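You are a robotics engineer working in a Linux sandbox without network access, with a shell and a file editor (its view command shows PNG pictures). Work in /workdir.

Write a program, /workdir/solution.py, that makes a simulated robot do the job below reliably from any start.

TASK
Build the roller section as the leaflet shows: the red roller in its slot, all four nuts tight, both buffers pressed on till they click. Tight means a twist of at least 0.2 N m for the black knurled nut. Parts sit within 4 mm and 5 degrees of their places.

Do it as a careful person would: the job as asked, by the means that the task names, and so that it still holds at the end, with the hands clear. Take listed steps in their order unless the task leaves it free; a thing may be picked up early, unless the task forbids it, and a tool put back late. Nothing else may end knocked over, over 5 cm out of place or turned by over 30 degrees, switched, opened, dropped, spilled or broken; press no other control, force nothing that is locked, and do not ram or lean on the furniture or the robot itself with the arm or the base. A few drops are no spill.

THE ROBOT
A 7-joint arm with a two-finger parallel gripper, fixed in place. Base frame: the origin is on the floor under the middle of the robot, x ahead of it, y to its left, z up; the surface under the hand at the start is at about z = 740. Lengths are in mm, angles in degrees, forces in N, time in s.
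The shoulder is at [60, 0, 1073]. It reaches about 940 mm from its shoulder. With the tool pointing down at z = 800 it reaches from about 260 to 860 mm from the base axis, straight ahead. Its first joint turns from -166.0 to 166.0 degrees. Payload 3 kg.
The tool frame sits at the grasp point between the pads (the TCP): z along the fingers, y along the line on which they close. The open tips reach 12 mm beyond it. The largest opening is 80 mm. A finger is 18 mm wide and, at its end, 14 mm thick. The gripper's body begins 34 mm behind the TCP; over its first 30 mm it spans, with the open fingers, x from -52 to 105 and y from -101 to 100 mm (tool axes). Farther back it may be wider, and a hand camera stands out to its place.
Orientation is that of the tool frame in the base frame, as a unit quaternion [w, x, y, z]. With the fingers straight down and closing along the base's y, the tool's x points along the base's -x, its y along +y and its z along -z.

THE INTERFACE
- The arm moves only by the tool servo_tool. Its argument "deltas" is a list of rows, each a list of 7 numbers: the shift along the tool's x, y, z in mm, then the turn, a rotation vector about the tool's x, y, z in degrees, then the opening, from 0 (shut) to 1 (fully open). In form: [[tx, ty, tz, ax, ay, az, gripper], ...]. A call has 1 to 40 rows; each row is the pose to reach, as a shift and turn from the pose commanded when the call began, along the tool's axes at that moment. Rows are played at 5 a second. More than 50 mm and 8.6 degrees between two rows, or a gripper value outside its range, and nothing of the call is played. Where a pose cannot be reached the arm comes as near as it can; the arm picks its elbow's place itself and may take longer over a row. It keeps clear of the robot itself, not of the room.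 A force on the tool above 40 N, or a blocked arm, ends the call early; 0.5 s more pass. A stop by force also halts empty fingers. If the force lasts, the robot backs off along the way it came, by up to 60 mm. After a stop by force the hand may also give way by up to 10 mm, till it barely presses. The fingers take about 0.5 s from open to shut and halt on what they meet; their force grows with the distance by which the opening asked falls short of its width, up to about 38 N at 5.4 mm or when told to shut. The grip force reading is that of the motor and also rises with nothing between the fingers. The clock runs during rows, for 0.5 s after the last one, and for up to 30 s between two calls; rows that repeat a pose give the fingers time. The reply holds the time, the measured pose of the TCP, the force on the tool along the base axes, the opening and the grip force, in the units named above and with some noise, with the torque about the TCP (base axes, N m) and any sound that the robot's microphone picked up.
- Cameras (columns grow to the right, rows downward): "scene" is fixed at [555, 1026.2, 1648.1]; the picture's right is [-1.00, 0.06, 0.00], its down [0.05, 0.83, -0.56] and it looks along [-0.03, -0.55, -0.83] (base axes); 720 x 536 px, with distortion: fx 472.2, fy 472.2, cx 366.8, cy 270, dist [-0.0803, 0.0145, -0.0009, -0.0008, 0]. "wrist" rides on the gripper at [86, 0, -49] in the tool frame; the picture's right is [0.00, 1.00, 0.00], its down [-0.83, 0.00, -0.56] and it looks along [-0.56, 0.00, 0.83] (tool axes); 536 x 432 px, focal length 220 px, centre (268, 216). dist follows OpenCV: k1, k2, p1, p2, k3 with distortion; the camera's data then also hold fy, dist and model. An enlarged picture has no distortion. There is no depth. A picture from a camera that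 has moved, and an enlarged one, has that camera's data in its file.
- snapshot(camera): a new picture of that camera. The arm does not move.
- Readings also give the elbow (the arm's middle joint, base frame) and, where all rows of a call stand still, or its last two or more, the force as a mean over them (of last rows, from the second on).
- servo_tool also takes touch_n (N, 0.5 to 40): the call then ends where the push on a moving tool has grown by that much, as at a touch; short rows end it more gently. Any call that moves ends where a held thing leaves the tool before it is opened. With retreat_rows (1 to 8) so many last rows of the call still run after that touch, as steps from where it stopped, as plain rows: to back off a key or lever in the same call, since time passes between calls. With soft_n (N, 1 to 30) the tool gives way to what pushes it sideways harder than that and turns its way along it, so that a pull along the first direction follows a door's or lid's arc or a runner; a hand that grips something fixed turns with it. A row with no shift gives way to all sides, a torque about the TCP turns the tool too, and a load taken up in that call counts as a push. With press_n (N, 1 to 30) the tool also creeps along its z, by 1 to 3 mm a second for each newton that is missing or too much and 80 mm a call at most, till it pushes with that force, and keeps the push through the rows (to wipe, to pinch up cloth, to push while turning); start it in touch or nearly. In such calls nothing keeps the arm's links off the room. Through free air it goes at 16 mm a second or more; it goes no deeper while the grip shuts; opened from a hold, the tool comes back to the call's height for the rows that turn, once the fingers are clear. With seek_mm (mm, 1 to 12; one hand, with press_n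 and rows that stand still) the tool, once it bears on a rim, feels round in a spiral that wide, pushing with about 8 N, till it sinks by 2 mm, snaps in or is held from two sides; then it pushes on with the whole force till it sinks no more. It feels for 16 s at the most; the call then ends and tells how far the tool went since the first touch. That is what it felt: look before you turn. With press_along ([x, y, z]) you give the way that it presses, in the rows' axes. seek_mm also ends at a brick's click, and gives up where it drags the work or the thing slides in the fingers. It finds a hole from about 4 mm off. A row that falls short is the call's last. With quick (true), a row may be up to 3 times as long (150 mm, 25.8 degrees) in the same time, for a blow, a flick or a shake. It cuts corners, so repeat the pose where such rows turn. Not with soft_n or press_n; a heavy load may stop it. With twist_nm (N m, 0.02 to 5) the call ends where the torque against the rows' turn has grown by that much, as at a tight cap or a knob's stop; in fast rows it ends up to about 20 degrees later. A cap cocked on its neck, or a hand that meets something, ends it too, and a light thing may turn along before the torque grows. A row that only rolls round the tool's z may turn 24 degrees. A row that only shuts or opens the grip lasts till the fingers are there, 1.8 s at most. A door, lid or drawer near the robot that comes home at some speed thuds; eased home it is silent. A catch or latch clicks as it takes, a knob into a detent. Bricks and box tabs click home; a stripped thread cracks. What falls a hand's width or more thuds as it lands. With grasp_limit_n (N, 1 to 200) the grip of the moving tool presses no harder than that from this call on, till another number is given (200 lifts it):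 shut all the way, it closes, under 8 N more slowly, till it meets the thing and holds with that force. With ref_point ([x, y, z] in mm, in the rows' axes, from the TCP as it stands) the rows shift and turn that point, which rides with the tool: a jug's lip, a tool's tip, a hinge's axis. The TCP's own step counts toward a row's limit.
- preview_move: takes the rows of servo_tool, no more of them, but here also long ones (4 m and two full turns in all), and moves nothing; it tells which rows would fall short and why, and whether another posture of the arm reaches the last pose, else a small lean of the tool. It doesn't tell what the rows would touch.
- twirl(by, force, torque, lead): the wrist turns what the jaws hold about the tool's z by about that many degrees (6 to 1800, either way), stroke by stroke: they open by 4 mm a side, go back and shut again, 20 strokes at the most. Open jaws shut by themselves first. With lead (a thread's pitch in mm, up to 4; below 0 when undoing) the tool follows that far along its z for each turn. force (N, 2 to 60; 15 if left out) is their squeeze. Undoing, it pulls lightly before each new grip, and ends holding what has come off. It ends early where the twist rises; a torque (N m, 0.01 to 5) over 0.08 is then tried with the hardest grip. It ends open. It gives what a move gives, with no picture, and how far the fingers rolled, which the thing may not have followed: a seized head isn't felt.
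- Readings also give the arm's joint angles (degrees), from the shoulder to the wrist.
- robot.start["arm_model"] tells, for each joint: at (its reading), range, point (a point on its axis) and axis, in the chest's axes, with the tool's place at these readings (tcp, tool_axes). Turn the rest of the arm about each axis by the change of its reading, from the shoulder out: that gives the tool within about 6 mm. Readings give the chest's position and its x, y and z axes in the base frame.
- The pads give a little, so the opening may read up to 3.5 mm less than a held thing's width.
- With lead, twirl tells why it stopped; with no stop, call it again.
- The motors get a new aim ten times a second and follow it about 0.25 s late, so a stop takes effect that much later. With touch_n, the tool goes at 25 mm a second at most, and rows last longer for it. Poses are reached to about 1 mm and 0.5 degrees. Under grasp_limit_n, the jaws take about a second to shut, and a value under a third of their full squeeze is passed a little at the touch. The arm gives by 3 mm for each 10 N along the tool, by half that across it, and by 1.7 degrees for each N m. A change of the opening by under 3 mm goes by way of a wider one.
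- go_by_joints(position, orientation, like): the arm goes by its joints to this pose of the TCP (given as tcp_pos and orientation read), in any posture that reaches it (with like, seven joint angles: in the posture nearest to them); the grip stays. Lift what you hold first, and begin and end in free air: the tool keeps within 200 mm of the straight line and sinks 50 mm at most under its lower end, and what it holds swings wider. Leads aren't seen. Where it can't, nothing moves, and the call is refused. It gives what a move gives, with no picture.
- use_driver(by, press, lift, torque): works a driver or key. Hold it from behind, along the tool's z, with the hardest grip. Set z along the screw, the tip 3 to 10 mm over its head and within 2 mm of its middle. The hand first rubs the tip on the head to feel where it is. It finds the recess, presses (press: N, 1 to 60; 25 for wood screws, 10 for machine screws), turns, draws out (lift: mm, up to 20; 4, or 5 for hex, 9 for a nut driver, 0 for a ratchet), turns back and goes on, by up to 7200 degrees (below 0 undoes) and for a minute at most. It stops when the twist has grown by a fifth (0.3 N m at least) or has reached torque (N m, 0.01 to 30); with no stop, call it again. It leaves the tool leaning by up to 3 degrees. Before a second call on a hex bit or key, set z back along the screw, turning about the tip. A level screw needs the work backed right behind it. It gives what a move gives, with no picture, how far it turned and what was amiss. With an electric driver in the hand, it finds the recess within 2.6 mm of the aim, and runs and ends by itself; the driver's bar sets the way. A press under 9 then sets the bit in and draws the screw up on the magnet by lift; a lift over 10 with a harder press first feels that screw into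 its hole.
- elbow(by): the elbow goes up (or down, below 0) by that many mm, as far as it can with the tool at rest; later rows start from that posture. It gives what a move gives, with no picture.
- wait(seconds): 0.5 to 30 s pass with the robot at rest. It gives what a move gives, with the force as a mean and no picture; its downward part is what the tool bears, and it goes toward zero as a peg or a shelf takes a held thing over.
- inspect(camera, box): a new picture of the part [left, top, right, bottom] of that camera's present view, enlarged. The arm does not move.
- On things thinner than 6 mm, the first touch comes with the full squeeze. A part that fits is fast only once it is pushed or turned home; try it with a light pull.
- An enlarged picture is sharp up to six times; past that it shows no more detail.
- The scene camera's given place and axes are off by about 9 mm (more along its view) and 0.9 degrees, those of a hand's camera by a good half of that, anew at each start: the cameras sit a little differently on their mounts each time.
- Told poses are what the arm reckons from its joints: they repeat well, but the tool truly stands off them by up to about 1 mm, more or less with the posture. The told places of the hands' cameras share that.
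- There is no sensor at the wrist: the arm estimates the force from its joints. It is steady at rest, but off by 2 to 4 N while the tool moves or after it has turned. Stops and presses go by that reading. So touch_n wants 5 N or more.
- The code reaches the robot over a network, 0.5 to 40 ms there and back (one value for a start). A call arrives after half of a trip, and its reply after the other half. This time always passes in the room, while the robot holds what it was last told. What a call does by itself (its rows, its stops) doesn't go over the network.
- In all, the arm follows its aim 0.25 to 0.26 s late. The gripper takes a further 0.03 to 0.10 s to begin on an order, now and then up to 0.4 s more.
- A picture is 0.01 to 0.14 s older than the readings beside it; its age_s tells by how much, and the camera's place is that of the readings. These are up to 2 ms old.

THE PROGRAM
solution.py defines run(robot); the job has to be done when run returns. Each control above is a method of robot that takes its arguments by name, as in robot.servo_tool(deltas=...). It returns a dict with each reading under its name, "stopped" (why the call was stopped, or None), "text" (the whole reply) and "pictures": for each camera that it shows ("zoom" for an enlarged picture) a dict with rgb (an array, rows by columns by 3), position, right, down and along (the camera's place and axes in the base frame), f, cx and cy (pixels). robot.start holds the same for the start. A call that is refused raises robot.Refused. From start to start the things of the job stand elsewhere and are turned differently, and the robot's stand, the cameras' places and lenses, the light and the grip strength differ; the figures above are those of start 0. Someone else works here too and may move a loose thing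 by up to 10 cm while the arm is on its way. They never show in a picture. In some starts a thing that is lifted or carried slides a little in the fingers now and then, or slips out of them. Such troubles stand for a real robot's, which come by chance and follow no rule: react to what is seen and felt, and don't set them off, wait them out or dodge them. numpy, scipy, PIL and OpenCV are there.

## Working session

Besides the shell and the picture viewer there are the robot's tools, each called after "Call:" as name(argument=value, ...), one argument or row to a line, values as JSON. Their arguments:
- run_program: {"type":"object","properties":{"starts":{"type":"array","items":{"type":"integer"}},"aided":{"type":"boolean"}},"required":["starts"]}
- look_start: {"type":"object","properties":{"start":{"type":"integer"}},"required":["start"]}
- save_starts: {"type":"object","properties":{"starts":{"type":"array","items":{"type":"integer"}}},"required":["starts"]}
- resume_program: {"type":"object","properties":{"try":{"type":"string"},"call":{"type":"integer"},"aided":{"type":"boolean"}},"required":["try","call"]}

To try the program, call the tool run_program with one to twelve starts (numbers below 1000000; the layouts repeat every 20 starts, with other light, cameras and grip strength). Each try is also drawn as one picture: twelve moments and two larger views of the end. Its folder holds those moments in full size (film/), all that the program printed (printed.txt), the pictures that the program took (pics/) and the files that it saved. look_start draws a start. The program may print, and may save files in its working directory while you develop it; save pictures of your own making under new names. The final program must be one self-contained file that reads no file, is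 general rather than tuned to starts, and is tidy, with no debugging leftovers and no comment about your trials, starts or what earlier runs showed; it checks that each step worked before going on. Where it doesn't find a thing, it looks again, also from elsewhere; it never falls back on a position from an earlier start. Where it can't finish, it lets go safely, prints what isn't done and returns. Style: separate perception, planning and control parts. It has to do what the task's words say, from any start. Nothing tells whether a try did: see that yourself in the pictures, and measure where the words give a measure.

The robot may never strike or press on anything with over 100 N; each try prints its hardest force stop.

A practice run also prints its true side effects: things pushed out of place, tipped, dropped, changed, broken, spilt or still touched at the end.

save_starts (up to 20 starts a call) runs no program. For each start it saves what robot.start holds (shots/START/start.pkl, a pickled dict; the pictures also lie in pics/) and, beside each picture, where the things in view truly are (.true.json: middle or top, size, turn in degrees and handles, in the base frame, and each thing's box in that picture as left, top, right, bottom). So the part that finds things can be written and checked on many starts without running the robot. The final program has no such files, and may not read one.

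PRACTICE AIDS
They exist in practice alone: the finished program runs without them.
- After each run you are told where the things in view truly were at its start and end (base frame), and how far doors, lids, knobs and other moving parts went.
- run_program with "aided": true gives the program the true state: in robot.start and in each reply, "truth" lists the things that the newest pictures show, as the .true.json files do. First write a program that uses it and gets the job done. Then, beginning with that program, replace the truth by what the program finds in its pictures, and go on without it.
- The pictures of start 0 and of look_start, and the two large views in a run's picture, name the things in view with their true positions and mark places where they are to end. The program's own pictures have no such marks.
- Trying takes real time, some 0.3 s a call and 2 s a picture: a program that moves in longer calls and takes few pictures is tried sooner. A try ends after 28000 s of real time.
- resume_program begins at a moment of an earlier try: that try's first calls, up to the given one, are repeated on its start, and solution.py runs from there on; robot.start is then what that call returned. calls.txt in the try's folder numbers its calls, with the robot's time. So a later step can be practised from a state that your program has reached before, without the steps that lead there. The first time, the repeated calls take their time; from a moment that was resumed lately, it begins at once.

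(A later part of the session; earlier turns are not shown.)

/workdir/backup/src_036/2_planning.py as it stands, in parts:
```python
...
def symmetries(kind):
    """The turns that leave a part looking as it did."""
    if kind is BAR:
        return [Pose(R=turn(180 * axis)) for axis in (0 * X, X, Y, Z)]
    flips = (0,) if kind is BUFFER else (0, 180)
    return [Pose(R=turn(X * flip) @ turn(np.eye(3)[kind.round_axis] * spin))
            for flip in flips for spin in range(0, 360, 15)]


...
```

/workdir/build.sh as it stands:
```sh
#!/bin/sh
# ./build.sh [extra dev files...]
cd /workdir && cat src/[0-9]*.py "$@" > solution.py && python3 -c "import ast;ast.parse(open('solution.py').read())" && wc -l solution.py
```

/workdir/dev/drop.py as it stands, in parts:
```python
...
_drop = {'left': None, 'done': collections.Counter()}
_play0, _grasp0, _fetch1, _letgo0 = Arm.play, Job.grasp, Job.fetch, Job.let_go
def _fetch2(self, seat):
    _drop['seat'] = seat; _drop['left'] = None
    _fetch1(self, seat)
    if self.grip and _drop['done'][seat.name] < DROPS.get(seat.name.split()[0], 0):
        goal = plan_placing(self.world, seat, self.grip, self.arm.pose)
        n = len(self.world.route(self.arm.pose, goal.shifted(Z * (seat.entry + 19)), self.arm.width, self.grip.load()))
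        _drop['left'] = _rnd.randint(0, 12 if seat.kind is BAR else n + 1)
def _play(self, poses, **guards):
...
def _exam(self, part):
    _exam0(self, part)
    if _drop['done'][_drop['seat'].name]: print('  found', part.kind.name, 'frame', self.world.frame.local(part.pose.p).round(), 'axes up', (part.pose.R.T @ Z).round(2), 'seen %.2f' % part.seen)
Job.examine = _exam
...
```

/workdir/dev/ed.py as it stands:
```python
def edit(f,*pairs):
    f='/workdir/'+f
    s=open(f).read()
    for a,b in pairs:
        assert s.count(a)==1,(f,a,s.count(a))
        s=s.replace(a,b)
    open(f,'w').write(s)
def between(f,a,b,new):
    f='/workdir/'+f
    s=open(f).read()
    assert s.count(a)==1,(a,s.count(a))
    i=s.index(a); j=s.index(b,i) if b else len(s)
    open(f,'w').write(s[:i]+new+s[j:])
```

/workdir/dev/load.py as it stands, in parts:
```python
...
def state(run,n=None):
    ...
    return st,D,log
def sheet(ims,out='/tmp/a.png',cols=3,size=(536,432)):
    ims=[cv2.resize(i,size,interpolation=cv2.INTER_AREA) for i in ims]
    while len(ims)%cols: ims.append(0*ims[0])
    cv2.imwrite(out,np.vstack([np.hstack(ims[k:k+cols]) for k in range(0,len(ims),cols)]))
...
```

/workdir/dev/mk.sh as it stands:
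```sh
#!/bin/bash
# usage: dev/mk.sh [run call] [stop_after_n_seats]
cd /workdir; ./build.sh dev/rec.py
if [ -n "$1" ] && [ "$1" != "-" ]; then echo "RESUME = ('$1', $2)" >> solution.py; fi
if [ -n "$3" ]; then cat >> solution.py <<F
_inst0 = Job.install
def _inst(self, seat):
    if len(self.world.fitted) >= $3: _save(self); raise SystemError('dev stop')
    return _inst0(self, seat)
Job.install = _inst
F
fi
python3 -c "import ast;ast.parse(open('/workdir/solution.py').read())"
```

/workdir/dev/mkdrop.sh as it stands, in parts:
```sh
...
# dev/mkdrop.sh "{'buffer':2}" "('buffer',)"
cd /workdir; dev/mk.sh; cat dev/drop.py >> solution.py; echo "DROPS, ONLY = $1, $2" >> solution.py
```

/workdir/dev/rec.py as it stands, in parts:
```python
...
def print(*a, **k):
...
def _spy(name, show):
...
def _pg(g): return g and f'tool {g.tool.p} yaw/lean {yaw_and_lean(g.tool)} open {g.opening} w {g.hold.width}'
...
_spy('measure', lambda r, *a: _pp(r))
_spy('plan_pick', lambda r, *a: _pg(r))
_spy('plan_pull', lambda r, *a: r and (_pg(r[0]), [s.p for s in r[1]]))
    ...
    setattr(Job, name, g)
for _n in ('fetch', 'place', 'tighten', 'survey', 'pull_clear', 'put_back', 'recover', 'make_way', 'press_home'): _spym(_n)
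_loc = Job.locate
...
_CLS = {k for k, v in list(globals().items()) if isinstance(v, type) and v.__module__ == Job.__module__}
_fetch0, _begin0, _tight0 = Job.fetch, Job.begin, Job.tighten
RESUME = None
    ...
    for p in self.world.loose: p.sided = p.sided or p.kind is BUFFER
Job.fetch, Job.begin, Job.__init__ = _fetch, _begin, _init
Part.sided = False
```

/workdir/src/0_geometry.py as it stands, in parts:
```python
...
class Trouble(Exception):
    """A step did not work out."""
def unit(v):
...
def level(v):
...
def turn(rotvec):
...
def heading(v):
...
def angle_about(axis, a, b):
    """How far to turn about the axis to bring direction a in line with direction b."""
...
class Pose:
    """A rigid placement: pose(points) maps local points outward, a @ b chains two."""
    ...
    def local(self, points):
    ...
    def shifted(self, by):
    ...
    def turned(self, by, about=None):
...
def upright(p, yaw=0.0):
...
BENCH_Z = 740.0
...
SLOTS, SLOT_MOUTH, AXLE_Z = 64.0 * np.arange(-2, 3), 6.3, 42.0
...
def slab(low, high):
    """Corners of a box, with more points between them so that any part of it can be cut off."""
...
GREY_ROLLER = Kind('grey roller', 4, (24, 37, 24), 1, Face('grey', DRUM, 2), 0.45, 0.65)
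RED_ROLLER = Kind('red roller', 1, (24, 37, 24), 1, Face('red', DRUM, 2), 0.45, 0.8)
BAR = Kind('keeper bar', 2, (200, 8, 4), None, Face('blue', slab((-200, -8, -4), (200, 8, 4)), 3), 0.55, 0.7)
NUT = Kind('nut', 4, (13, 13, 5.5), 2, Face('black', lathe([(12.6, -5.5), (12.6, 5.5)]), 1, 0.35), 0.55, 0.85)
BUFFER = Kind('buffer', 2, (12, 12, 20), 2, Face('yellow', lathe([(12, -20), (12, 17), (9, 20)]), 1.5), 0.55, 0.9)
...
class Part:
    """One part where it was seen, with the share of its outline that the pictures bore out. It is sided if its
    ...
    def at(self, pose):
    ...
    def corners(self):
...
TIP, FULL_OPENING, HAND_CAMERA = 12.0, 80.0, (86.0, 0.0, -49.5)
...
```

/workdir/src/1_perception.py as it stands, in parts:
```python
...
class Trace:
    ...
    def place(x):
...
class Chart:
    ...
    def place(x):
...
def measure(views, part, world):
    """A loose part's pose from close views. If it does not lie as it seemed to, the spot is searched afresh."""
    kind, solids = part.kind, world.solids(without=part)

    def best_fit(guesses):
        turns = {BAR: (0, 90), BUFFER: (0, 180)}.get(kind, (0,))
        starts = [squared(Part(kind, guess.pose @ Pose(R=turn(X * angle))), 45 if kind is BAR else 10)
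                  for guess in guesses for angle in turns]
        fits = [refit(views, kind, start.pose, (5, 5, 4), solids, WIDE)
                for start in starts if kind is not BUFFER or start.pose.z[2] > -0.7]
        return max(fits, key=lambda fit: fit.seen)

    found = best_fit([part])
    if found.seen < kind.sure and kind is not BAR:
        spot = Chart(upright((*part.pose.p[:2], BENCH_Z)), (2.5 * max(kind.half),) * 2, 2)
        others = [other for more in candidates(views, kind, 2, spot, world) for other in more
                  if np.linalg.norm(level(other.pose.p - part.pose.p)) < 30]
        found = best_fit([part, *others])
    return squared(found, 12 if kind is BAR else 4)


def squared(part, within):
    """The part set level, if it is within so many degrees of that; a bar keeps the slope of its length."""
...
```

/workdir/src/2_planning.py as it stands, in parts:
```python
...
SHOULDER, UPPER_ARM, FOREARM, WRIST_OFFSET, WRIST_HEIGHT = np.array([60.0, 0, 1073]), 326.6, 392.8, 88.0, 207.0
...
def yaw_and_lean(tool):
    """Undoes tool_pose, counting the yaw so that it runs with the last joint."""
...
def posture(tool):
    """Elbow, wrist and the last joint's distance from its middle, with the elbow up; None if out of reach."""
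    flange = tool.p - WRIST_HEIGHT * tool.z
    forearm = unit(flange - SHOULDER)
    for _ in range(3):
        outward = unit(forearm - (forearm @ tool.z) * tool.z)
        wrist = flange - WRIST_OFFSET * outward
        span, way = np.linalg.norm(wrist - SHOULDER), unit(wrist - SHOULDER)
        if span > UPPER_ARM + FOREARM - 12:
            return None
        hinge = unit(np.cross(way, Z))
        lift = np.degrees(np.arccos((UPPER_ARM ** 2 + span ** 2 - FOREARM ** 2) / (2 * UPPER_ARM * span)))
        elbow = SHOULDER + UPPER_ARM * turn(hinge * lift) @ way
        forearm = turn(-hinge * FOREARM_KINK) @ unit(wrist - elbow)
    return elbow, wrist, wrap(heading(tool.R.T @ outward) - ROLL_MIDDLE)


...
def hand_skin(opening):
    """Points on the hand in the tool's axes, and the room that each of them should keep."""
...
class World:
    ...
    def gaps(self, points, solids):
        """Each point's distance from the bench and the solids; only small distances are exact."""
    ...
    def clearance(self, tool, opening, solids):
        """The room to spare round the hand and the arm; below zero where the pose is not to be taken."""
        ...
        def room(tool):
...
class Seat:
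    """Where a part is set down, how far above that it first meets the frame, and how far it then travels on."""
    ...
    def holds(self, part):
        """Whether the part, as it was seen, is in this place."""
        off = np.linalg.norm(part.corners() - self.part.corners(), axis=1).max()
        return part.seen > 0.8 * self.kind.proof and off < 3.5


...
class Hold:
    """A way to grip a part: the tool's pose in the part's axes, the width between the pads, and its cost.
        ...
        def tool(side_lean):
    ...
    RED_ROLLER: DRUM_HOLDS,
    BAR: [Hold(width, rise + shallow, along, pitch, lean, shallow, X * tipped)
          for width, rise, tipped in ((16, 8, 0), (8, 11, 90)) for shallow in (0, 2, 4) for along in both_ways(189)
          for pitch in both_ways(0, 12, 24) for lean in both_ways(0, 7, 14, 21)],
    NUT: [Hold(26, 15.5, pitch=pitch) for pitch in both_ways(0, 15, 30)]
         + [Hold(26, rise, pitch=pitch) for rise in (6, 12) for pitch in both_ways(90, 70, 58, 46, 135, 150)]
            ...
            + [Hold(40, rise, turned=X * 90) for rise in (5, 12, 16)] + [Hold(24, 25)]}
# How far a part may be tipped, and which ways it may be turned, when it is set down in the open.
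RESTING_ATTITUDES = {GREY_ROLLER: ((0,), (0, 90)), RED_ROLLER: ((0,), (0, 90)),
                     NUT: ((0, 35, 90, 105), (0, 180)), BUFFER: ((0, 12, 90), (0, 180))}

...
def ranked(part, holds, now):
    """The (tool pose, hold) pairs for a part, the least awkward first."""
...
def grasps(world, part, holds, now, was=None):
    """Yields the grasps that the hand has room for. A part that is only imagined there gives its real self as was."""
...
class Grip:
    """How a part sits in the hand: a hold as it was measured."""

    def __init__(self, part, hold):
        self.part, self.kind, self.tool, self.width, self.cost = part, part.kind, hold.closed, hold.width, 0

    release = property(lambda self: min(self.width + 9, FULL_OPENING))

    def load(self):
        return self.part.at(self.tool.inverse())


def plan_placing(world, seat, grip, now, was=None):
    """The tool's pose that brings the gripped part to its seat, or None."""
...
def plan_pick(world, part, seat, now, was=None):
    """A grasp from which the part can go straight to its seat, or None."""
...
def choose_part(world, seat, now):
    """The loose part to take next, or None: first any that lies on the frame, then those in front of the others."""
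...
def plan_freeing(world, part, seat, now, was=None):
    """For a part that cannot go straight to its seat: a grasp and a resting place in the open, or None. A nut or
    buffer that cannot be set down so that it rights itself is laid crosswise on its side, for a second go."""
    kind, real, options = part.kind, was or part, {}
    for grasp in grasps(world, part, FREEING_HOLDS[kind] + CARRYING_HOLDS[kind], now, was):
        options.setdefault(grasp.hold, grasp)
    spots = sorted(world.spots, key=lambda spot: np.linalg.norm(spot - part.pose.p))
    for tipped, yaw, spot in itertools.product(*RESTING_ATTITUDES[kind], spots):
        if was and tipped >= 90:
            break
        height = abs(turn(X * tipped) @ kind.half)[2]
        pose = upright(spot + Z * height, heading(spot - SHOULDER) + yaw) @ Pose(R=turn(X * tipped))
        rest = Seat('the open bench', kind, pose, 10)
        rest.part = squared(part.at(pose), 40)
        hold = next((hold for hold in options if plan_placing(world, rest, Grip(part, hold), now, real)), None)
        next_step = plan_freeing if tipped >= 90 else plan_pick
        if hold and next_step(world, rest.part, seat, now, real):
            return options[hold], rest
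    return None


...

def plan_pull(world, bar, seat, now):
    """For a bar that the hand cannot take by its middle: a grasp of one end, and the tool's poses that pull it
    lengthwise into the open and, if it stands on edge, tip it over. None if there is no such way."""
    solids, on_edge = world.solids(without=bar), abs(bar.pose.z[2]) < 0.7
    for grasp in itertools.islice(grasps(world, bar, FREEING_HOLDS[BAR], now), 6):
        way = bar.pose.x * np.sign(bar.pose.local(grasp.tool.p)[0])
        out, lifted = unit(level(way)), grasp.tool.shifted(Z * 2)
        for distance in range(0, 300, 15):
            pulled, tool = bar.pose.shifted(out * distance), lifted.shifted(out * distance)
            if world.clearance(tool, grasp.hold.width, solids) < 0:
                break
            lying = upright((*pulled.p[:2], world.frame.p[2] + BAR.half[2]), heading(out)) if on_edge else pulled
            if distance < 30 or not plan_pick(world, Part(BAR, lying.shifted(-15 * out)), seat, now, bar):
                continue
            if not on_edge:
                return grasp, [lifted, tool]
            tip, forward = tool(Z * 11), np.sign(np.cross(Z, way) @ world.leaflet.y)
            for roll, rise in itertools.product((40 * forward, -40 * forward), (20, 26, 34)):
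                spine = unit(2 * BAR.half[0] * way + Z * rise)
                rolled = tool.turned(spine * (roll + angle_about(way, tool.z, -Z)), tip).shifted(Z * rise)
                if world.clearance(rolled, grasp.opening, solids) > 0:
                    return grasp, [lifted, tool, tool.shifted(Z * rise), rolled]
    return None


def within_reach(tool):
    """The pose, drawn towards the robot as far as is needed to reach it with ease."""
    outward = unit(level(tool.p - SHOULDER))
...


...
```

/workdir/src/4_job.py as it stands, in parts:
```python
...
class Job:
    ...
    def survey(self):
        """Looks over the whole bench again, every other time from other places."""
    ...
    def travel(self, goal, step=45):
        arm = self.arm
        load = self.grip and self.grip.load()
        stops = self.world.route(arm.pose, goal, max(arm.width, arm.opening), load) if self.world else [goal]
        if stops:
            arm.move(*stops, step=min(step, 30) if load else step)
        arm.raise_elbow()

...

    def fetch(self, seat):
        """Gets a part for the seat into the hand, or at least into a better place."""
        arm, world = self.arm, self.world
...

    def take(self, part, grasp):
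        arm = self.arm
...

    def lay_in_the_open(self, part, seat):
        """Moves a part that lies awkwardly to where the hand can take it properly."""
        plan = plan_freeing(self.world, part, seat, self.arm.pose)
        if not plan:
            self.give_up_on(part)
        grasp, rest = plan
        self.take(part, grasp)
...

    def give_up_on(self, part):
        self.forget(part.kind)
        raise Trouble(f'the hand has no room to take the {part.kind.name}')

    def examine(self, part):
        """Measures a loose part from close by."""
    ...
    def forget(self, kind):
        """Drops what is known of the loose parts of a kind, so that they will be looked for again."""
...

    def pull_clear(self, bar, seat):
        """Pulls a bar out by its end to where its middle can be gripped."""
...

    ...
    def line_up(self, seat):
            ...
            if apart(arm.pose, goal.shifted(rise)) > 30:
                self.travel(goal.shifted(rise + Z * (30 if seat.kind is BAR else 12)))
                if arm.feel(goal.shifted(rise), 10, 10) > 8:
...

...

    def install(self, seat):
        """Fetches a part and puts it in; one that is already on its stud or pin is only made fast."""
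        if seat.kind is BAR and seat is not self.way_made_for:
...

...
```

```bash
cd /workdir/dev && python3 - <<'E'
from ed import *
edit('src/2_planning.py',
("""        off = np.linalg.norm(part.corners() - self.part.corners(), axis=1).max()
""","""        off = np.linalg.norm(part.corners()[:, None] - self.part.corners(), axis=2).min(axis=1).max()
"""),
("""    BAR: [Hold(width, rise + shallow, along, pitch, lean, shallow, X * tipped)
          for width, rise, tipped in ((16, 8, 0), (8, 11, 90)) for shallow in (0, 2, 4) for along in both_ways(189)
          for pitch in both_ways(0, 12, 24) for lean in both_ways(0, 7, 14, 21)],
""","""    BAR: [Hold(width, rise, along, lean=lean, turned=X * tipped)
          for width, rise, tipped in ((16, 10, 0), (8, 11, 90))
          for along in both_ways(32, 0, 64) for lean in both_ways(0, 7, 14)],
"""),
("""# How far a part may be tipped, and which ways it may be turned, when it is set down in the open.
RESTING_ATTITUDES = {GREY_ROLLER: ((0,), (0, 90)), RED_ROLLER: ((0,), (0, 90)),
""","""# By its end a bar can be dragged, but not lifted level.
END_HOLDS = [Hold(width, rise + shallow, along, pitch, lean, shallow, X * tipped)
             for width, rise, tipped in ((16, 8, 0), (8, 11, 90)) for shallow in (0, 2, 4) for along in both_ways(189)
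             for pitch in both_ways(0, 12, 24) for lean in both_ways(0, 7, 14, 21)]
# How far a part may be tipped, and which ways it may be turned, when it is set down in the open.
RESTING_ATTITUDES = {GREY_ROLLER: ((0,), (0, 90)), RED_ROLLER: ((0,), (0, 90)), BAR: ((0, 44), (0, 180)),
"""),
("""    release = property(lambda self: min(self.width + 9, FULL_OPENING))
""","""    @property
    def release(self):
        \"\"\"The opening that lets go. A bar that is held on edge needs room to fall flat.\"\"\"
        return min(self.width + (36 if self.width == 2 * BAR.half[2] else 9), FULL_OPENING)
"""),
("""    buffer that cannot be set down so that it rights itself is laid crosswise on its side, for a second go.\"\"\"
""","""    buffer that cannot be set down so that it rights itself is laid crosswise on its side, for a second go.
    A bar is laid along the tops of the rollers.\"\"\"
"""),
("""    spots = sorted(world.spots, key=lambda spot: np.linalg.norm(spot - part.pose.p))
""","""    spots = [upright(spot, heading(spot - SHOULDER)) for spot in world.spots]
    spots.sort(key=lambda spot: np.linalg.norm(spot.p - part.pose.p))
    if kind is BAR:
        spots = [world.frame.shifted(Z * (AXLE_Z + GREY_ROLLER.half[2]))]
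"""),
("""        pose = upright(spot + Z * height, heading(spot - SHOULDER) + yaw) @ Pose(R=turn(X * tipped))
        rest = Seat('the open bench', kind, pose, 10)
        rest.part = squared(part.at(pose), 40)
""","""        pose = spot @ upright(Z * height, yaw) @ Pose(R=turn(X * tipped))
        rest = Seat('the resting place', kind, pose, 10)
        rest.part = squared(part.at(pose), 45)
"""))
between('src/2_planning.py','def plan_pull(','def within_reach(','''def drags(world, bar, grasp, lift, swing):
    """Yields ever longer ways to drag a bar by its end, as the tool's poses and where the bar then lies: the end is
    lifted, pulled lengthwise, swung about the other end and lowered again."""
    solids, way = world.solids(without=bar), bar.pose.x * np.sign(bar.pose.local(grasp.tool.p)[0])
    small = [part.solids()[0] for part in world.loose if part.kind is not BAR]
    lifted = grasp.tool.shifted(Z * lift)

    def clear(*tools):
        return all(world.clearance(tool, grasp.hold.width, solids) > 0 for tool in tools)

    for distance in range(0, 300, 15):
        pull = unit(level(way)) * distance
        pulled, heel = lifted.shifted(pull), bar.pose.p - BAR.half[0] * way + pull
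        if not clear(pulled):
            return
        swung = pulled.turned(Z * swing, heel)
        lowered = swung.shifted(Z * (2 - lift))
        spine = np.linspace(heel, swung(Z * 8), 60)
        shadow = level(spine) + Z * (BENCH_Z + 18)
        if distance < 30 or any(solid.distance(shadow).min() < BAR.half[1] + 2 for solid in small):
            continue
        lying = bar.pose.shifted(pull * (1 - 15 / distance)).turned(Z * swing, heel)
        if not swing:
            yield [lifted, pulled], lying
        elif clear(swung, lowered) and all(thing.distance(spine).min() > 4 for thing in (*solids, world.wood)):
            yield [lifted, pulled, swung, lowered], lying


def plan_toppling(world, bar, grasp, tool, lying):
    """The tool's poses that raise the end of a bar on edge and tip it over, away from the leaflet if there is room."""
    way, solids = lying.x * np.sign(lying.local(tool.p)[0]), world.solids(without=bar)
    forward = np.sign(np.cross(Z, way) @ world.leaflet.y)
    for roll, rise in itertools.product((40 * forward, -40 * forward), (20, 26, 34)):
        spine = unit(2 * BAR.half[0] * way + Z * rise)
        rolled = tool.turned(spine * (roll + angle_about(way, tool.z, -Z)), tool(Z * 11)).shifted(Z * rise)
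        if world.clearance(rolled, grasp.opening, solids) > 0:
            return [tool.shifted(Z * rise), rolled]
    return None


def plan_pull(world, bar, seat, now):
    """For a bar that the hand cannot take by its middle: a grasp of one end, and the tool's poses that drag it
    into the open and, if it stands on edge, tip it over. None if there is no such way."""
    ends, on_edge = list(itertools.islice(grasps(world, bar, END_HOLDS, now), 6)), abs(bar.pose.z[2]) < 0.7
    for (lift, swing), grasp in itertools.product(((2, 0), (40, 15), (40, -15)), ends):
        for stops, lying in drags(world, bar, grasp, lift, swing):
            flat = upright((*lying.p[:2], BENCH_Z + BAR.half[2]), heading(lying.x)) if on_edge else lying
            if plan_pick(world, Part(BAR, flat), seat, now, bar):
                toppling = plan_toppling(world, bar, grasp, stops[-1], lying) if on_edge else []
                if toppling is not None:
                    return grasp, stops + toppling
    return None


''')
edit('src/1_perception.py',
("""    if found.seen < kind.sure and kind is not BAR:
""","""    if kind is BAR:
        found = best_fit([part, found])
    elif found.seen < kind.sure:
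"""))
between('src/4_job.py','    def fetch(self, seat):','    def take(self, part, grasp):','''    def find_part(self, seat):
        """The loose part that is to go into the seat, measured from close by."""
        world = self.world
        if not any(part.kind is seat.kind for part in world.loose):
            self.survey()
        part = choose_part(world, seat, self.arm.pose)
        if not part:
            raise Trouble(f'no loose {seat.kind.name} is in sight')
        self.examine(part)
        return part

    def fetch(self, part, seat):
        """Gets the part into the hand, or at least into a better place."""
        ways = [(plan_pick, self.take), (plan_freeing, self.lay_in_the_open)]
        if part.kind is BAR:
            ways.append((plan_pull, self.pull_clear))
        for planner, action in ways:
            plan = planner(self.world, part, seat, self.arm.pose)
            if plan:
                return action(part, plan)
        self.forget(part.kind)
        raise Trouble(f'the hand has no room to take the {part.kind.name}')

''')
edit('src/4_job.py',
("""    def lay_in_the_open(self, part, seat):""","""    def lay_in_the_open(self, part, plan):"""),
("""        plan = plan_freeing(self.world, part, seat, self.arm.pose)
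        if not plan:
            self.give_up_on(part)
""",""),
("""    def give_up_on(self, part):
        self.forget(part.kind)
        raise Trouble(f'the hand has no room to take the {part.kind.name}')

""",""),
("def pull_clear(self, bar, seat):","def pull_clear(self, bar, plan):"),
("""        arm = self.arm
        plan = plan_pull(self.world, bar, seat, arm.pose)
        if not plan:
            self.give_up_on(bar)
        grasp, stops = plan
""","""        arm, (grasp, stops) = self.arm, plan
"""),
("self.travel(goal.shifted(rise + Z * (30 if seat.kind is BAR else 12)))","self.travel(goal.shifted(rise + Z * 12))"),
("""    def install(self, seat):
""","""    def bring(self, seat):
        \"\"\"Fetches a part and puts it in, unless one has already fallen into place.\"\"\"
        for _ in range(4):
            if self.grip:
                return self.place(seat)
            part = self.find_part(seat)
            if seat.holds(part) and not part.sided:
                return self.world.loose.remove(part)
            self.fetch(part, seat)
        raise Trouble(f'the {seat.kind.name} could not be taken up')

    def install(self, seat):
"""),
("""        \"\"\"Fetches a part and puts it in; one that is already on its stud or pin is only made fast.\"\"\"""",
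"""        \"\"\"Fits one part; one that is already on its stud or pin is only made fast.\"\"\""""),
("""            for _ in range(3):
                if not self.grip:
                    self.fetch(seat)
            if not self.grip:
                raise Trouble(f'the {seat.kind.name} could not be taken up')
            self.place(seat)
""","""            self.bring(seat)
"""))
edit('dev/rec.py',
("for _n in ('fetch', 'place',","for _n in ('find_part', 'lay_in_the_open', 'place',"),
("_fetch0, _begin0, _tight0 = Job.fetch,","_fetch0, _begin0, _tight0 = Job.find_part,"),
("Job.fetch, Job.begin, Job.__init__ = _fetch","Job.find_part, Job.begin, Job.__init__ = _fetch"),
("_spy('plan_pick', lambda r, *a: _pg(r))","_pp0 = plan_pick\n_spy('plan_pick', lambda r, *a: _pg(r)); _pp1 = plan_pick\ndef plan_pick(*a): return (_pp1 if len(a) == 4 else _pp0)(*a)"))
edit('dev/drop.py',
("def _fetch2(self, seat):","def _fetch2(self, part, seat):"),
("    _fetch1(self, seat)","    _fetch1(self, part, seat)"),
("    if _drop['done'][_drop['seat'].name]: print(","    if 'seat' in _drop and _drop['done'][_drop['seat'].name]: print("),
("_rnd.randint(0, 12 if seat.kind is BAR else n + 1)","_rnd.randint(2, 7) if seat.kind is BAR else _rnd.randint(0, n + 1)"))
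E
cd /workdir; ls runs/043_start{21,22,56,58} | grep state | tr '\n' ' '; cat > /tmp/t.py <<'E'
import sys,time; sys.path.insert(0,'/workdir/dev')
from load import *
for run in ('043_start22','043_start56','043_start58'):
    ks=sorted(int(f.split('_')[-1][:-4]) for f in glob.glob(f'/workdir/runs/{run}/state_*.pkl'))
    st=state(run,ks[-1]); w=st.world
    st.eyes.robot=None
    # rebuild loose bars from the trace
    import re
    L=[l for l in open(f'/workdir/runs/{run}/trace.txt') if l.startswith('~ measure keeper')]
    other=[l for l in open(f'/workdir/runs/{run}/trace.txt') if l.startswith('~     keeper')]
    def part(l):
        v=np.array([float(x) for x in re.findall(r'-?\d+\.\d*',l)]); x=unit(v[3:6]); z=unit(v[6:9]-x*(x@v[6:9]))
        return Part(BAR,Pose(v[:3],np.column_stack([x,np.cross(z,x),z])),1.0)
    seat=[s for s in st.seats if s.kind is BAR][0]
    rear=max((part(l) for l in other[:2]),key=lambda p:w.frame.local(p.pose.p)[1])
    if run.endswith('58'): w.loose=state(run,150).world.loose
    for l in {'043_start22':L[-1:], '043_start56':L[-1:], '043_start58':[L[-4],L[-1]]}[run]:
        bar=part(l); w.loose=[p for p in w.loose if p.kind in(NUT,BUFFER)]+[bar,rear]
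        print(run,w.frame.local(bar.pose.p),bar.pose.R.T@Z)
        for f in (plan_pick,plan_freeing,plan_pull):
            t=time.time(); r=f(w,bar,seat,st.arm.pose)
            if f is plan_freeing and r:
                g=plan_placing(w,r[1],Grip(bar,r[0].hold),st.arm.pose,bar)
                print('   free',bar.pose.local(r[0].tool.p),yaw_and_lean(r[0].tool),'->',w.frame.local(g.p),yaw_and_lean(g),r[1].part.pose.z)
            elif f is plan_pull and r: print('   pull',[w.frame.local(s.p) for s in r[1]])
            else: print('  ',f.__name__,r)
            print('    %.1fs'%(time.time()-t))
E
python3 /tmp/t.py
```

```text
state_112.pkl state_149.pkl state_168.pkl state_191.pkl state_256.pkl state_280.pkl state_299.pkl state_30.pkl state_331.pkl state_356.pkl state_381.pkl state_406.pkl state_51.pkl state_71.pkl state_92.pkl state_110.pkl state_146.pkl state_165.pkl state_182.pkl state_200.pkl state_217.pkl state_235.pkl state_29.pkl state_50.pkl state_70.pkl state_90.pkl state_109.pkl state_145.pkl state_164.pkl state_188.pkl state_204.pkl state_220.pkl state_236.pkl state_28.pkl state_48.pkl state_69.pkl state_89.pkl state_109.pkl state_129.pkl state_142.pkl state_185.pkl state_201.pkl state_227.pkl state_252.pkl state_287.pkl state_296.pkl state_30.pkl state_312.pkl state_50.pkl state_62.pkl state_89.pkl 043_start22 [73.36 74.83  4.43] [0. 0. 1.]
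   plan_pick None
    0.4s
   plan_freeing None
    1.4s
   plan_pull None
    6.2s
043_start56 [40.5  75.71 41.33] [-0.17  0.99 -0.  ]
   plan_pick None
    0.0s
   free [32.   10.92  1.34] (np.float64(299.86160682855353), array([11.98, -1.17,  0.  ])) -> [31.99  7.87 82.08] (np.float64(135.04039480719993), array([ 32.56, -32.54,   0.  ])) [-0.  0.  1.]
    1.5s
   plan_pull None
    29.4s
043_start58 [46.25 68.28 41.06] [-0.17  0.44  0.88]
   plan_pick None
    0.3s
   free [-64.  -0.  10.] (np.float64(298.1368527545307), array([ 21.42, -18.55,   0.  ])) -> [63.92  0.02 80.  ] (np.float64(314.97644602426584), array([-0.06, -0.03,  0.  ])) [-0.  0.  1.]
    1.7s
   pull [array([226.2 ,  25.43, 120.44]), array([356.89,  -8.4 , 120.61]), array([368.14,  90.73, 120.59]), array([368.18,  90.71,  82.59])]
    3.2s
043_start58 [240.03  40.29  53.75] [-0.23  0.86 -0.46]
   plan_pick None
    0.0s
   free [32.   10.92 -1.34] (np.float64(319.5888312379273), array([-24.59,   3.13,   0.  ])) -> [31.92  7.94 82.08] (np.float64(315.00517497344924), array([ 32.46, -32.56,   0.  ])) [-0.  0.  1.]
    1.2s
   plan_pull None
    57.0s
```

```bash
cd /workdir; cat > /tmp/t2.py <<'E'
exec(open('/tmp/t.py').read().replace("('043_start22','043_start56','043_start58')","('043_start22',)").replace("for f in (plan_pick,plan_freeing,plan_pull):","for f in ():"))
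import itertools
print([(p.kind.name,w.frame.local(p.pose.p).round()) for p in w.loose], w.frame.local(w.leaflet.p))
ends=list(itertools.islice(grasps(w,bar,END_HOLDS,st.arm.pose),6))
for g in ends: print(w.frame.local(g.tool.p),yaw_and_lean(g.tool),g.opening)
g=ends[0]; solids=w.solids(without=bar); way=bar.pose.x*np.sign(bar.pose.local(g.tool.p)[0])
for lift,swing in ((40,15),(50,10),(50,15)):
  for d in range(0,300,30):
    pull=unit(level(way))*d; pulled=g.tool.shifted(Z*lift+pull); heel=bar.pose.p-200*way+pull
    swung=pulled.turned(Z*swing,heel); low=swung.shifted(Z*(2-lift)); spine=np.linspace(heel,swung(Z*8),60)
    print(lift,swing,d,['%.0f'%w.clearance(t,16,solids) for t in (pulled,swung,low)],'%.1f'%min(s.distance(spine).min() for s in solids),'%.1f'%w.wood.distance(spine).min(), bool(plan_pick(w,Part(BAR,bar.pose.shifted(pull*(1-15/max(d,15))).turned(Z*swing,heel)),seat,st.arm.pose,bar)))
im=(w.wood.gaps<0).astype(np.uint8)*255
cv2.imwrite('/tmp/a.png',cv2.resize(im.T[::-1],None,fx=2,fy=2,interpolation=0))
E
python3 /tmp/t2.py
```

```text
043_start22 [73.36 74.83  4.43] [0. 0. 1.]
[('nut', array([323., -33.,  14.])), ('nut', array([289.,  20.,  14.])), ('nut', array([345.,  20.,  14.])), ('nut', array([276., -24.,  14.])), ('buffer', array([400., -39.,  28.])), ('buffer', array([398.,  35.,  28.])), ('keeper bar', array([73., 75.,  4.])), ('keeper bar', array([ 75., 159.,  19.]))] [  2.01 217.22   0.52]Traceback (most recent call last):
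  File "/tmp/t2.py", line 6, in <module>
    g=ends[0]; solids=w.solids(without=bar); way=bar.pose.x*np.sign(bar.pose.local(g.tool.p)[0])
      ~~~~^^^
IndexError: list index out of range
```

```bash
cd /workdir; cat > /tmp/t3.py <<'E'
exec(open('/tmp/t.py').read().replace("('043_start22','043_start56','043_start58')","('043_start22',)").replace("for f in (plan_pick,plan_freeing,plan_pull):","for f in ():"))
solids=w.solids(without=bar); res=[]
for tool,hold in ranked(bar,END_HOLDS,st.arm.pose):
    if w.frame.local(tool.p)[0]<0: continue
    skin,keep=hand_skin(25); P=tool(skin); g=w.gaps(P,solids)-keep; gw=w.wood.distance(P)-keep
    res.append((min(g.min(),gw.min()),g.min(),w.frame.local(P[g.argmin()]).round(),gw.min(),w.frame.local(P[gw.argmin()]).round(),yaw_and_lean(tool)))
for r in sorted(res,key=lambda r:-r[0])[:6]: print(r)
im=(w.wood.gaps<0).astype(np.uint8)*255
im=cv2.cvtColor(im,cv2.COLOR_GRAY2BGR)
for p in w.wood.chart.pose.local(np.vstack([bar.corners(),w.frame(slab((-225,-66,0),(225,66,0)))])): im[int((p[0]+620)/3+.5),int((p[1]+400)/3+.5)]=(0,0,255)
cv2.imwrite('/tmp/a.png',cv2.resize(im.transpose(1,0,2)[::-1][40:180,60:380],None,fx=4,fy=4,interpolation=0))
E
python3 /tmp/t3.py
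```

```text
043_start22 [73.36 74.83  4.43] [0. 0. 1.]
(np.float64(-2.0), np.float64(0.009776181305142018), array([271.,  48.,   0.]), np.float64(-2.0), array([271.,  48.,   8.]), (np.float64(315.0), array([ 0., -0.,  0.])))
(np.float64(-2.0), np.float64(2.009776181305142), array([271.,  48.,   2.]), np.float64(-2.0), array([271.,  48.,  10.]), (np.float64(315.0), array([ 0., -0.,  0.])))
(np.float64(-2.0), np.float64(3.4104735992801807), array([198.,  57.,  50.]), np.float64(-2.0), array([271.,  48.,   8.]), (np.float64(315.0), array([ 0., -0.,  0.])))
(np.float64(-2.0), np.float64(-1.774019438989967), array([270.,  48.,  -1.]), np.float64(-2.0), array([273.,  48.,  10.]), (np.float64(315.0), array([-8.49, -8.49,  0.  ])))
(np.float64(-2.0), np.float64(-1.265788393916523), array([271., 101.,  -1.]), np.float64(-2.0), array([271.,  48.,  10.]), (np.float64(315.0), array([ 4.95, -4.95,  0.  ])))
(np.float64(-2.0), np.float64(0.1822757624776159), array([271.,  48.,   0.]), np.float64(-2.0), array([272.,  48.,   8.]), (np.float64(315.0), array([-8.49, -8.49,  0.  ])))
```

View /tmp/a.png

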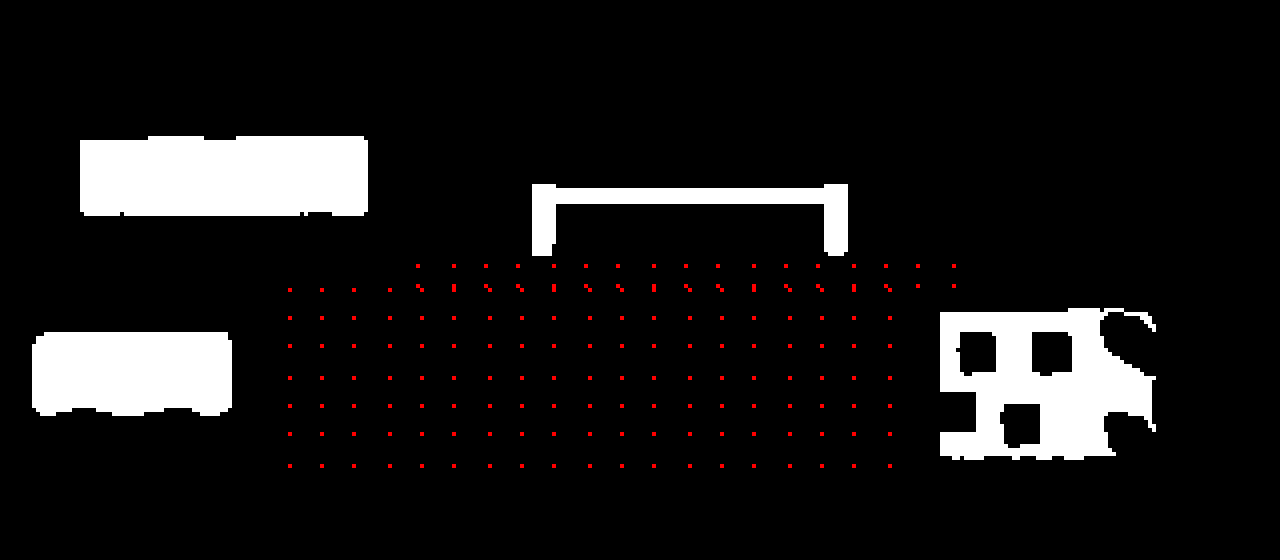

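```bash
cd /workdir/dev && python3 - <<'E'
from ed import *
edit('src/2_planning.py',
("""END_HOLDS = [Hold(width, rise + shallow, along, pitch, lean, shallow, X * tipped)
             for width, rise, tipped in ((16, 8, 0), (8, 11, 90)) for shallow in (0, 2, 4) for along in both_ways(189)
             for pitch in both_ways(0, 12, 24) for lean in both_ways(0, 7, 14, 21)]
""","""END_HOLDS = [Hold(width, rise + shallow, along, pitch, lean, shallow + 189 - abs(along), X * tipped)
             for width, rise, tipped in ((16, 8, 0), (8, 11, 90)) for shallow in (0, 2, 4)
             for along in both_ways(189, 172) for pitch in both_ways(0, 12, 24) for lean in both_ways(0, 7, 14, 21)]
"""))
E
python3 /tmp/t2.py
```

```text
043_start22 [73.36 74.83  4.43] [0. 0. 1.]
[('nut', array([323., -33.,  14.])), ('nut', array([289.,  20.,  14.])), ('nut', array([345.,  20.,  14.])), ('nut', array([276., -24.,  14.])), ('buffer', array([400., -39.,  28.])), ('buffer', array([398.,  35.,  28.])), ('keeper bar', array([73., 75.,  4.])), ('keeper bar', array([ 75., 159.,  19.]))] [  2.01 217.22   0.52]
[247.45  74.87  14.08] (np.float64(315.0), array([-8.49, -8.49,  0.  ])) 32.0
[247.86  74.87  16.04] (np.float64(315.0), array([-8.49, -8.49,  0.  ])) 32.0
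[250.25  74.87  15.26] (np.float64(315.0), array([-16.97, -16.97,   0.  ])) 32.0
40 15 0 ['20', '-9', '-12'] 8.8 2.5 False
40 15 30 ['28', '0', '-4'] 8.8 -0.4 False
40 15 60 ['28', '24', '2'] 8.8 4.2 False
40 15 90 ['28', '40', '2'] 8.8 11.6 False
40 15 120 ['15', '40', '2'] 8.8 11.6 False
40 15 150 ['5', '40', '2'] 8.8 9.4 False
40 15 180 ['13', '40', '2'] 8.8 6.6 False
40 15 210 ['31', '40', '2'] 8.8 3.0 True
40 15 240 ['40', '40', '2'] 8.8 0.2 True
40 15 270 ['40', '40', '2'] 8.8 2.6 True
50 10 0 ['20', '23', '-4'] 8.8 4.8 False
50 10 30 ['36', '28', '-4'] 8.8 4.2 False
50 10 60 ['38', '33', '2'] 8.8 9.6 False
50 10 90 ['35', '41', '2'] 8.8 12.8 False
50 10 120 ['17', '41', '-3'] 8.8 16.1 False
50 10 150 ['6', '47', '1'] 8.8 12.6 False
50 10 180 ['14', '50', '2'] 8.8 9.1 True
50 10 210 ['39', '50', '2'] 8.8 5.6 True
50 10 240 ['50', '50', '2'] 8.8 2.9 True
50 10 270 ['50', '50', '2'] 8.8 7.1 True
50 15 0 ['20', '-4', '-12'] 8.8 4.2 False
50 15 30 ['36', '3', '-4'] 8.8 1.3 False
50 15 60 ['38', '31', '2'] 8.8 4.2 False
50 15 90 ['35', '49', '2'] 8.8 12.8 False
50 15 120 ['17', '50', '2'] 8.8 14.4 False
50 15 150 ['6', '50', '2'] 8.8 12.8 False
50 15 180 ['14', '50', '2'] 8.8 9.1 False
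50 15 210 ['39', '50', '2'] 8.8 5.6 True
50 15 240 ['50', '50', '2'] 8.8 2.0 True
50 15 270 ['50', '50', '2'] 8.8 2.6 True
```

```bash
cd /workdir/dev && python3 - <<'E'
from ed import *
edit('src/2_planning.py',
("((2, 0), (40, 15), (40, -15))","((2, 0), (50, 12), (50, -12))"),
("thing.distance(spine).min() > 4","thing.distance(spine).min() > 3"))
E
cd /workdir; for s in 21 22 56 58; do grep -n -E "^~ state|DROP" runs/043_start$s/trace.txt | tail -9 | cut -d: -f2 | tr '\n' ';'; echo; done; dev/mk.sh 043_start22 165
```

```text
~ state 191;~ state 256;~ state 280;DROP bar 2 at [660. -53. 857.];~ state 299;~ state 331;~ state 356;~ state 381;~ state 406;
~ state 90;~ state 110;~ state 146;DROP bar 1 at [412. 442. 857.];~ state 165;~ state 182;~ state 200;~ state 217;~ state 235;
~ state 89;~ state 109;~ state 145;DROP bar 1 at [511. 475. 857.];~ state 164;~ state 188;~ state 204;~ state 220;~ state 236;
~ state 142;~ state 185;~ state 201;DROP bar 1 at [513. 482. 857.];~ state 227;~ state 252;~ state 287;~ state 296;~ state 312;
1987 solution.py
```

Call:
resume_program(
  try="043_start22",
  call=165,
)

```text
start 22: the program ran to its end; ended at 576 s after 152 calls; force stops 0; side effects: none; picture: runs/044_start22/film.png
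truly, at the start (base frame, mm): grey drum roller middle [695.0, 90.0, 770.0], turned 135.0 degrees; grey drum roller middle [599.0, 186.0, 770.0], turned 135.0 degrees; grey drum roller middle [827.0, 170.0, 770.0], turned 135.0 degrees; red brake roller middle [647.0, 138.0, 770.0], turned 135.0 degrees; grey drum roller middle [779.0, 218.0, 770.0], turned 135.0 degrees; blue keeper bar middle [427.0, 415.0, 758.0], turned 130.0 degrees; blue keeper bar middle [393.0, 379.0, 758.0], turned 135.0 degrees; black knurled nut middle [381.0, 650.0, 753.0], turned 132.0 degrees; black knurled nut middle [354.0, 690.0, 753.0], turned 141.0 degrees; yellow end buffer middle [303.0, 749.0, 768.0], turned 134.0 degrees; black knurled nut middle [340.0, 629.0, 753.0], turned 135.0 degrees; black knurled nut middle [301.0, 668.0, 753.0], turned 135.0 degrees; yellow end buffer middle [253.0, 695.0, 768.0], turned 133.0 degrees; leaflet middle [333.0, 219.0, 873.0], turned 134.0 degrees
truly, at the end (base frame, mm): grey drum roller middle [650.0, 349.0, 782.0], turned 135.0 degrees; grey drum roller middle [605.0, 394.0, 782.0], turned 135.0 degrees; grey drum roller middle [560.0, 439.0, 782.0], turned 135.0 degrees; red brake roller middle [514.0, 484.0, 782.0], turned 135.0 degrees; grey drum roller middle [469.0, 529.0, 782.0], turned 135.0 degrees; blue keeper bar middle [591.0, 471.0, 791.0], turned 135.0 degrees; blue keeper bar middle [526.0, 407.0, 791.0], turned 135.0 degrees; black knurled nut middle [381.0, 650.0, 753.0], turned 132.0 degrees; black knurled nut middle [354.0, 690.0, 753.0], turned 141.0 degrees; yellow end buffer middle [303.0, 749.0, 768.0], turned 134.0 degrees; black knurled nut middle [340.0, 629.0, 753.0], turned 135.0 degrees; black knurled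 nut middle [301.0, 668.0, 753.0], turned 135.0 degrees; yellow end buffer middle [253.0, 695.0, 768.0], turned 133.0 degrees; leaflet middle [333.0, 219.0, 873.0], turned 134.0 degrees
The roller section is built.
real time 309.2033610343933
```

```bash
cd /workdir; dev/mk.sh 043_start56 164; ls runs | tail -3
```

```text
1987 solution.py
043_start56
043_start58
044_start22
```

Call:
resume_program(
  try="043_start56",
  call=164,
  aided=true,
)

```text
start 56: the program ran to its end; ended at 598 s after 188 calls; force stops 0; side effects: none; picture: runs/045_start56/film.png
truly, at the start (base frame, mm): grey drum roller middle [695.0, 90.0, 770.0], turned 135.0 degrees; grey drum roller middle [599.0, 186.0, 770.0], turned 135.0 degrees; grey drum roller middle [827.0, 170.0, 770.0], turned 135.0 degrees; red brake roller middle [647.0, 138.0, 770.0], turned 135.0 degrees; grey drum roller middle [779.0, 218.0, 770.0], turned 135.0 degrees; blue keeper bar middle [420.0, 415.0, 758.0], turned 132.0 degrees; blue keeper bar middle [376.0, 354.0, 748.0], turned 136.0 degrees; black knurled nut middle [381.0, 670.0, 753.0], turned 141.0 degrees; black knurled nut middle [333.0, 724.0, 753.0], turned 118.0 degrees; yellow end buffer middle [283.0, 750.0, 768.0], turned 137.0 degrees; black knurled nut middle [340.0, 629.0, 753.0], turned 135.0 degrees; black knurled nut middle [315.0, 674.0, 753.0], turned 139.0 degrees; yellow end buffer middle [261.0, 690.0, 768.0], turned 135.0 degrees; leaflet middle [340.0, 220.0, 873.0], turned 135.0 degrees
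truly, at the end (base frame, mm): grey drum roller middle [650.0, 349.0, 782.0], turned 135.0 degrees; grey drum roller middle [605.0, 394.0, 782.0], turned 135.0 degrees; grey drum roller middle [560.0, 439.0, 782.0], turned 135.0 degrees; red brake roller middle [514.0, 484.0, 782.0], turned 135.0 degrees; grey drum roller middle [469.0, 529.0, 782.0], turned 135.0 degrees; blue keeper bar middle [591.0, 471.0, 791.0], turned -45.0 degrees; blue keeper bar middle [526.0, 406.0, 791.0], turned 135.0 degrees; black knurled nut middle [381.0, 670.0, 753.0], turned 141.0 degrees; black knurled nut middle [333.0, 724.0, 753.0], turned 118.0 degrees; yellow end buffer middle [283.0, 750.0, 768.0], turned 137.0 degrees; black knurled nut middle [340.0, 629.0, 753.0], turned 135.0 degrees; black knurled nut middle [315.0, 674.0, 753.0], turned 139.0 degrees; yellow end buffer middle [261.0, 690.0, 768.0], turned 135.0 degrees; leaflet middle [340.0, 220.0, 873.0], turned 135.0 degrees
bar 1: the keeper bar is not where it was
The roller section is built.
real time 304.74288988113403
```

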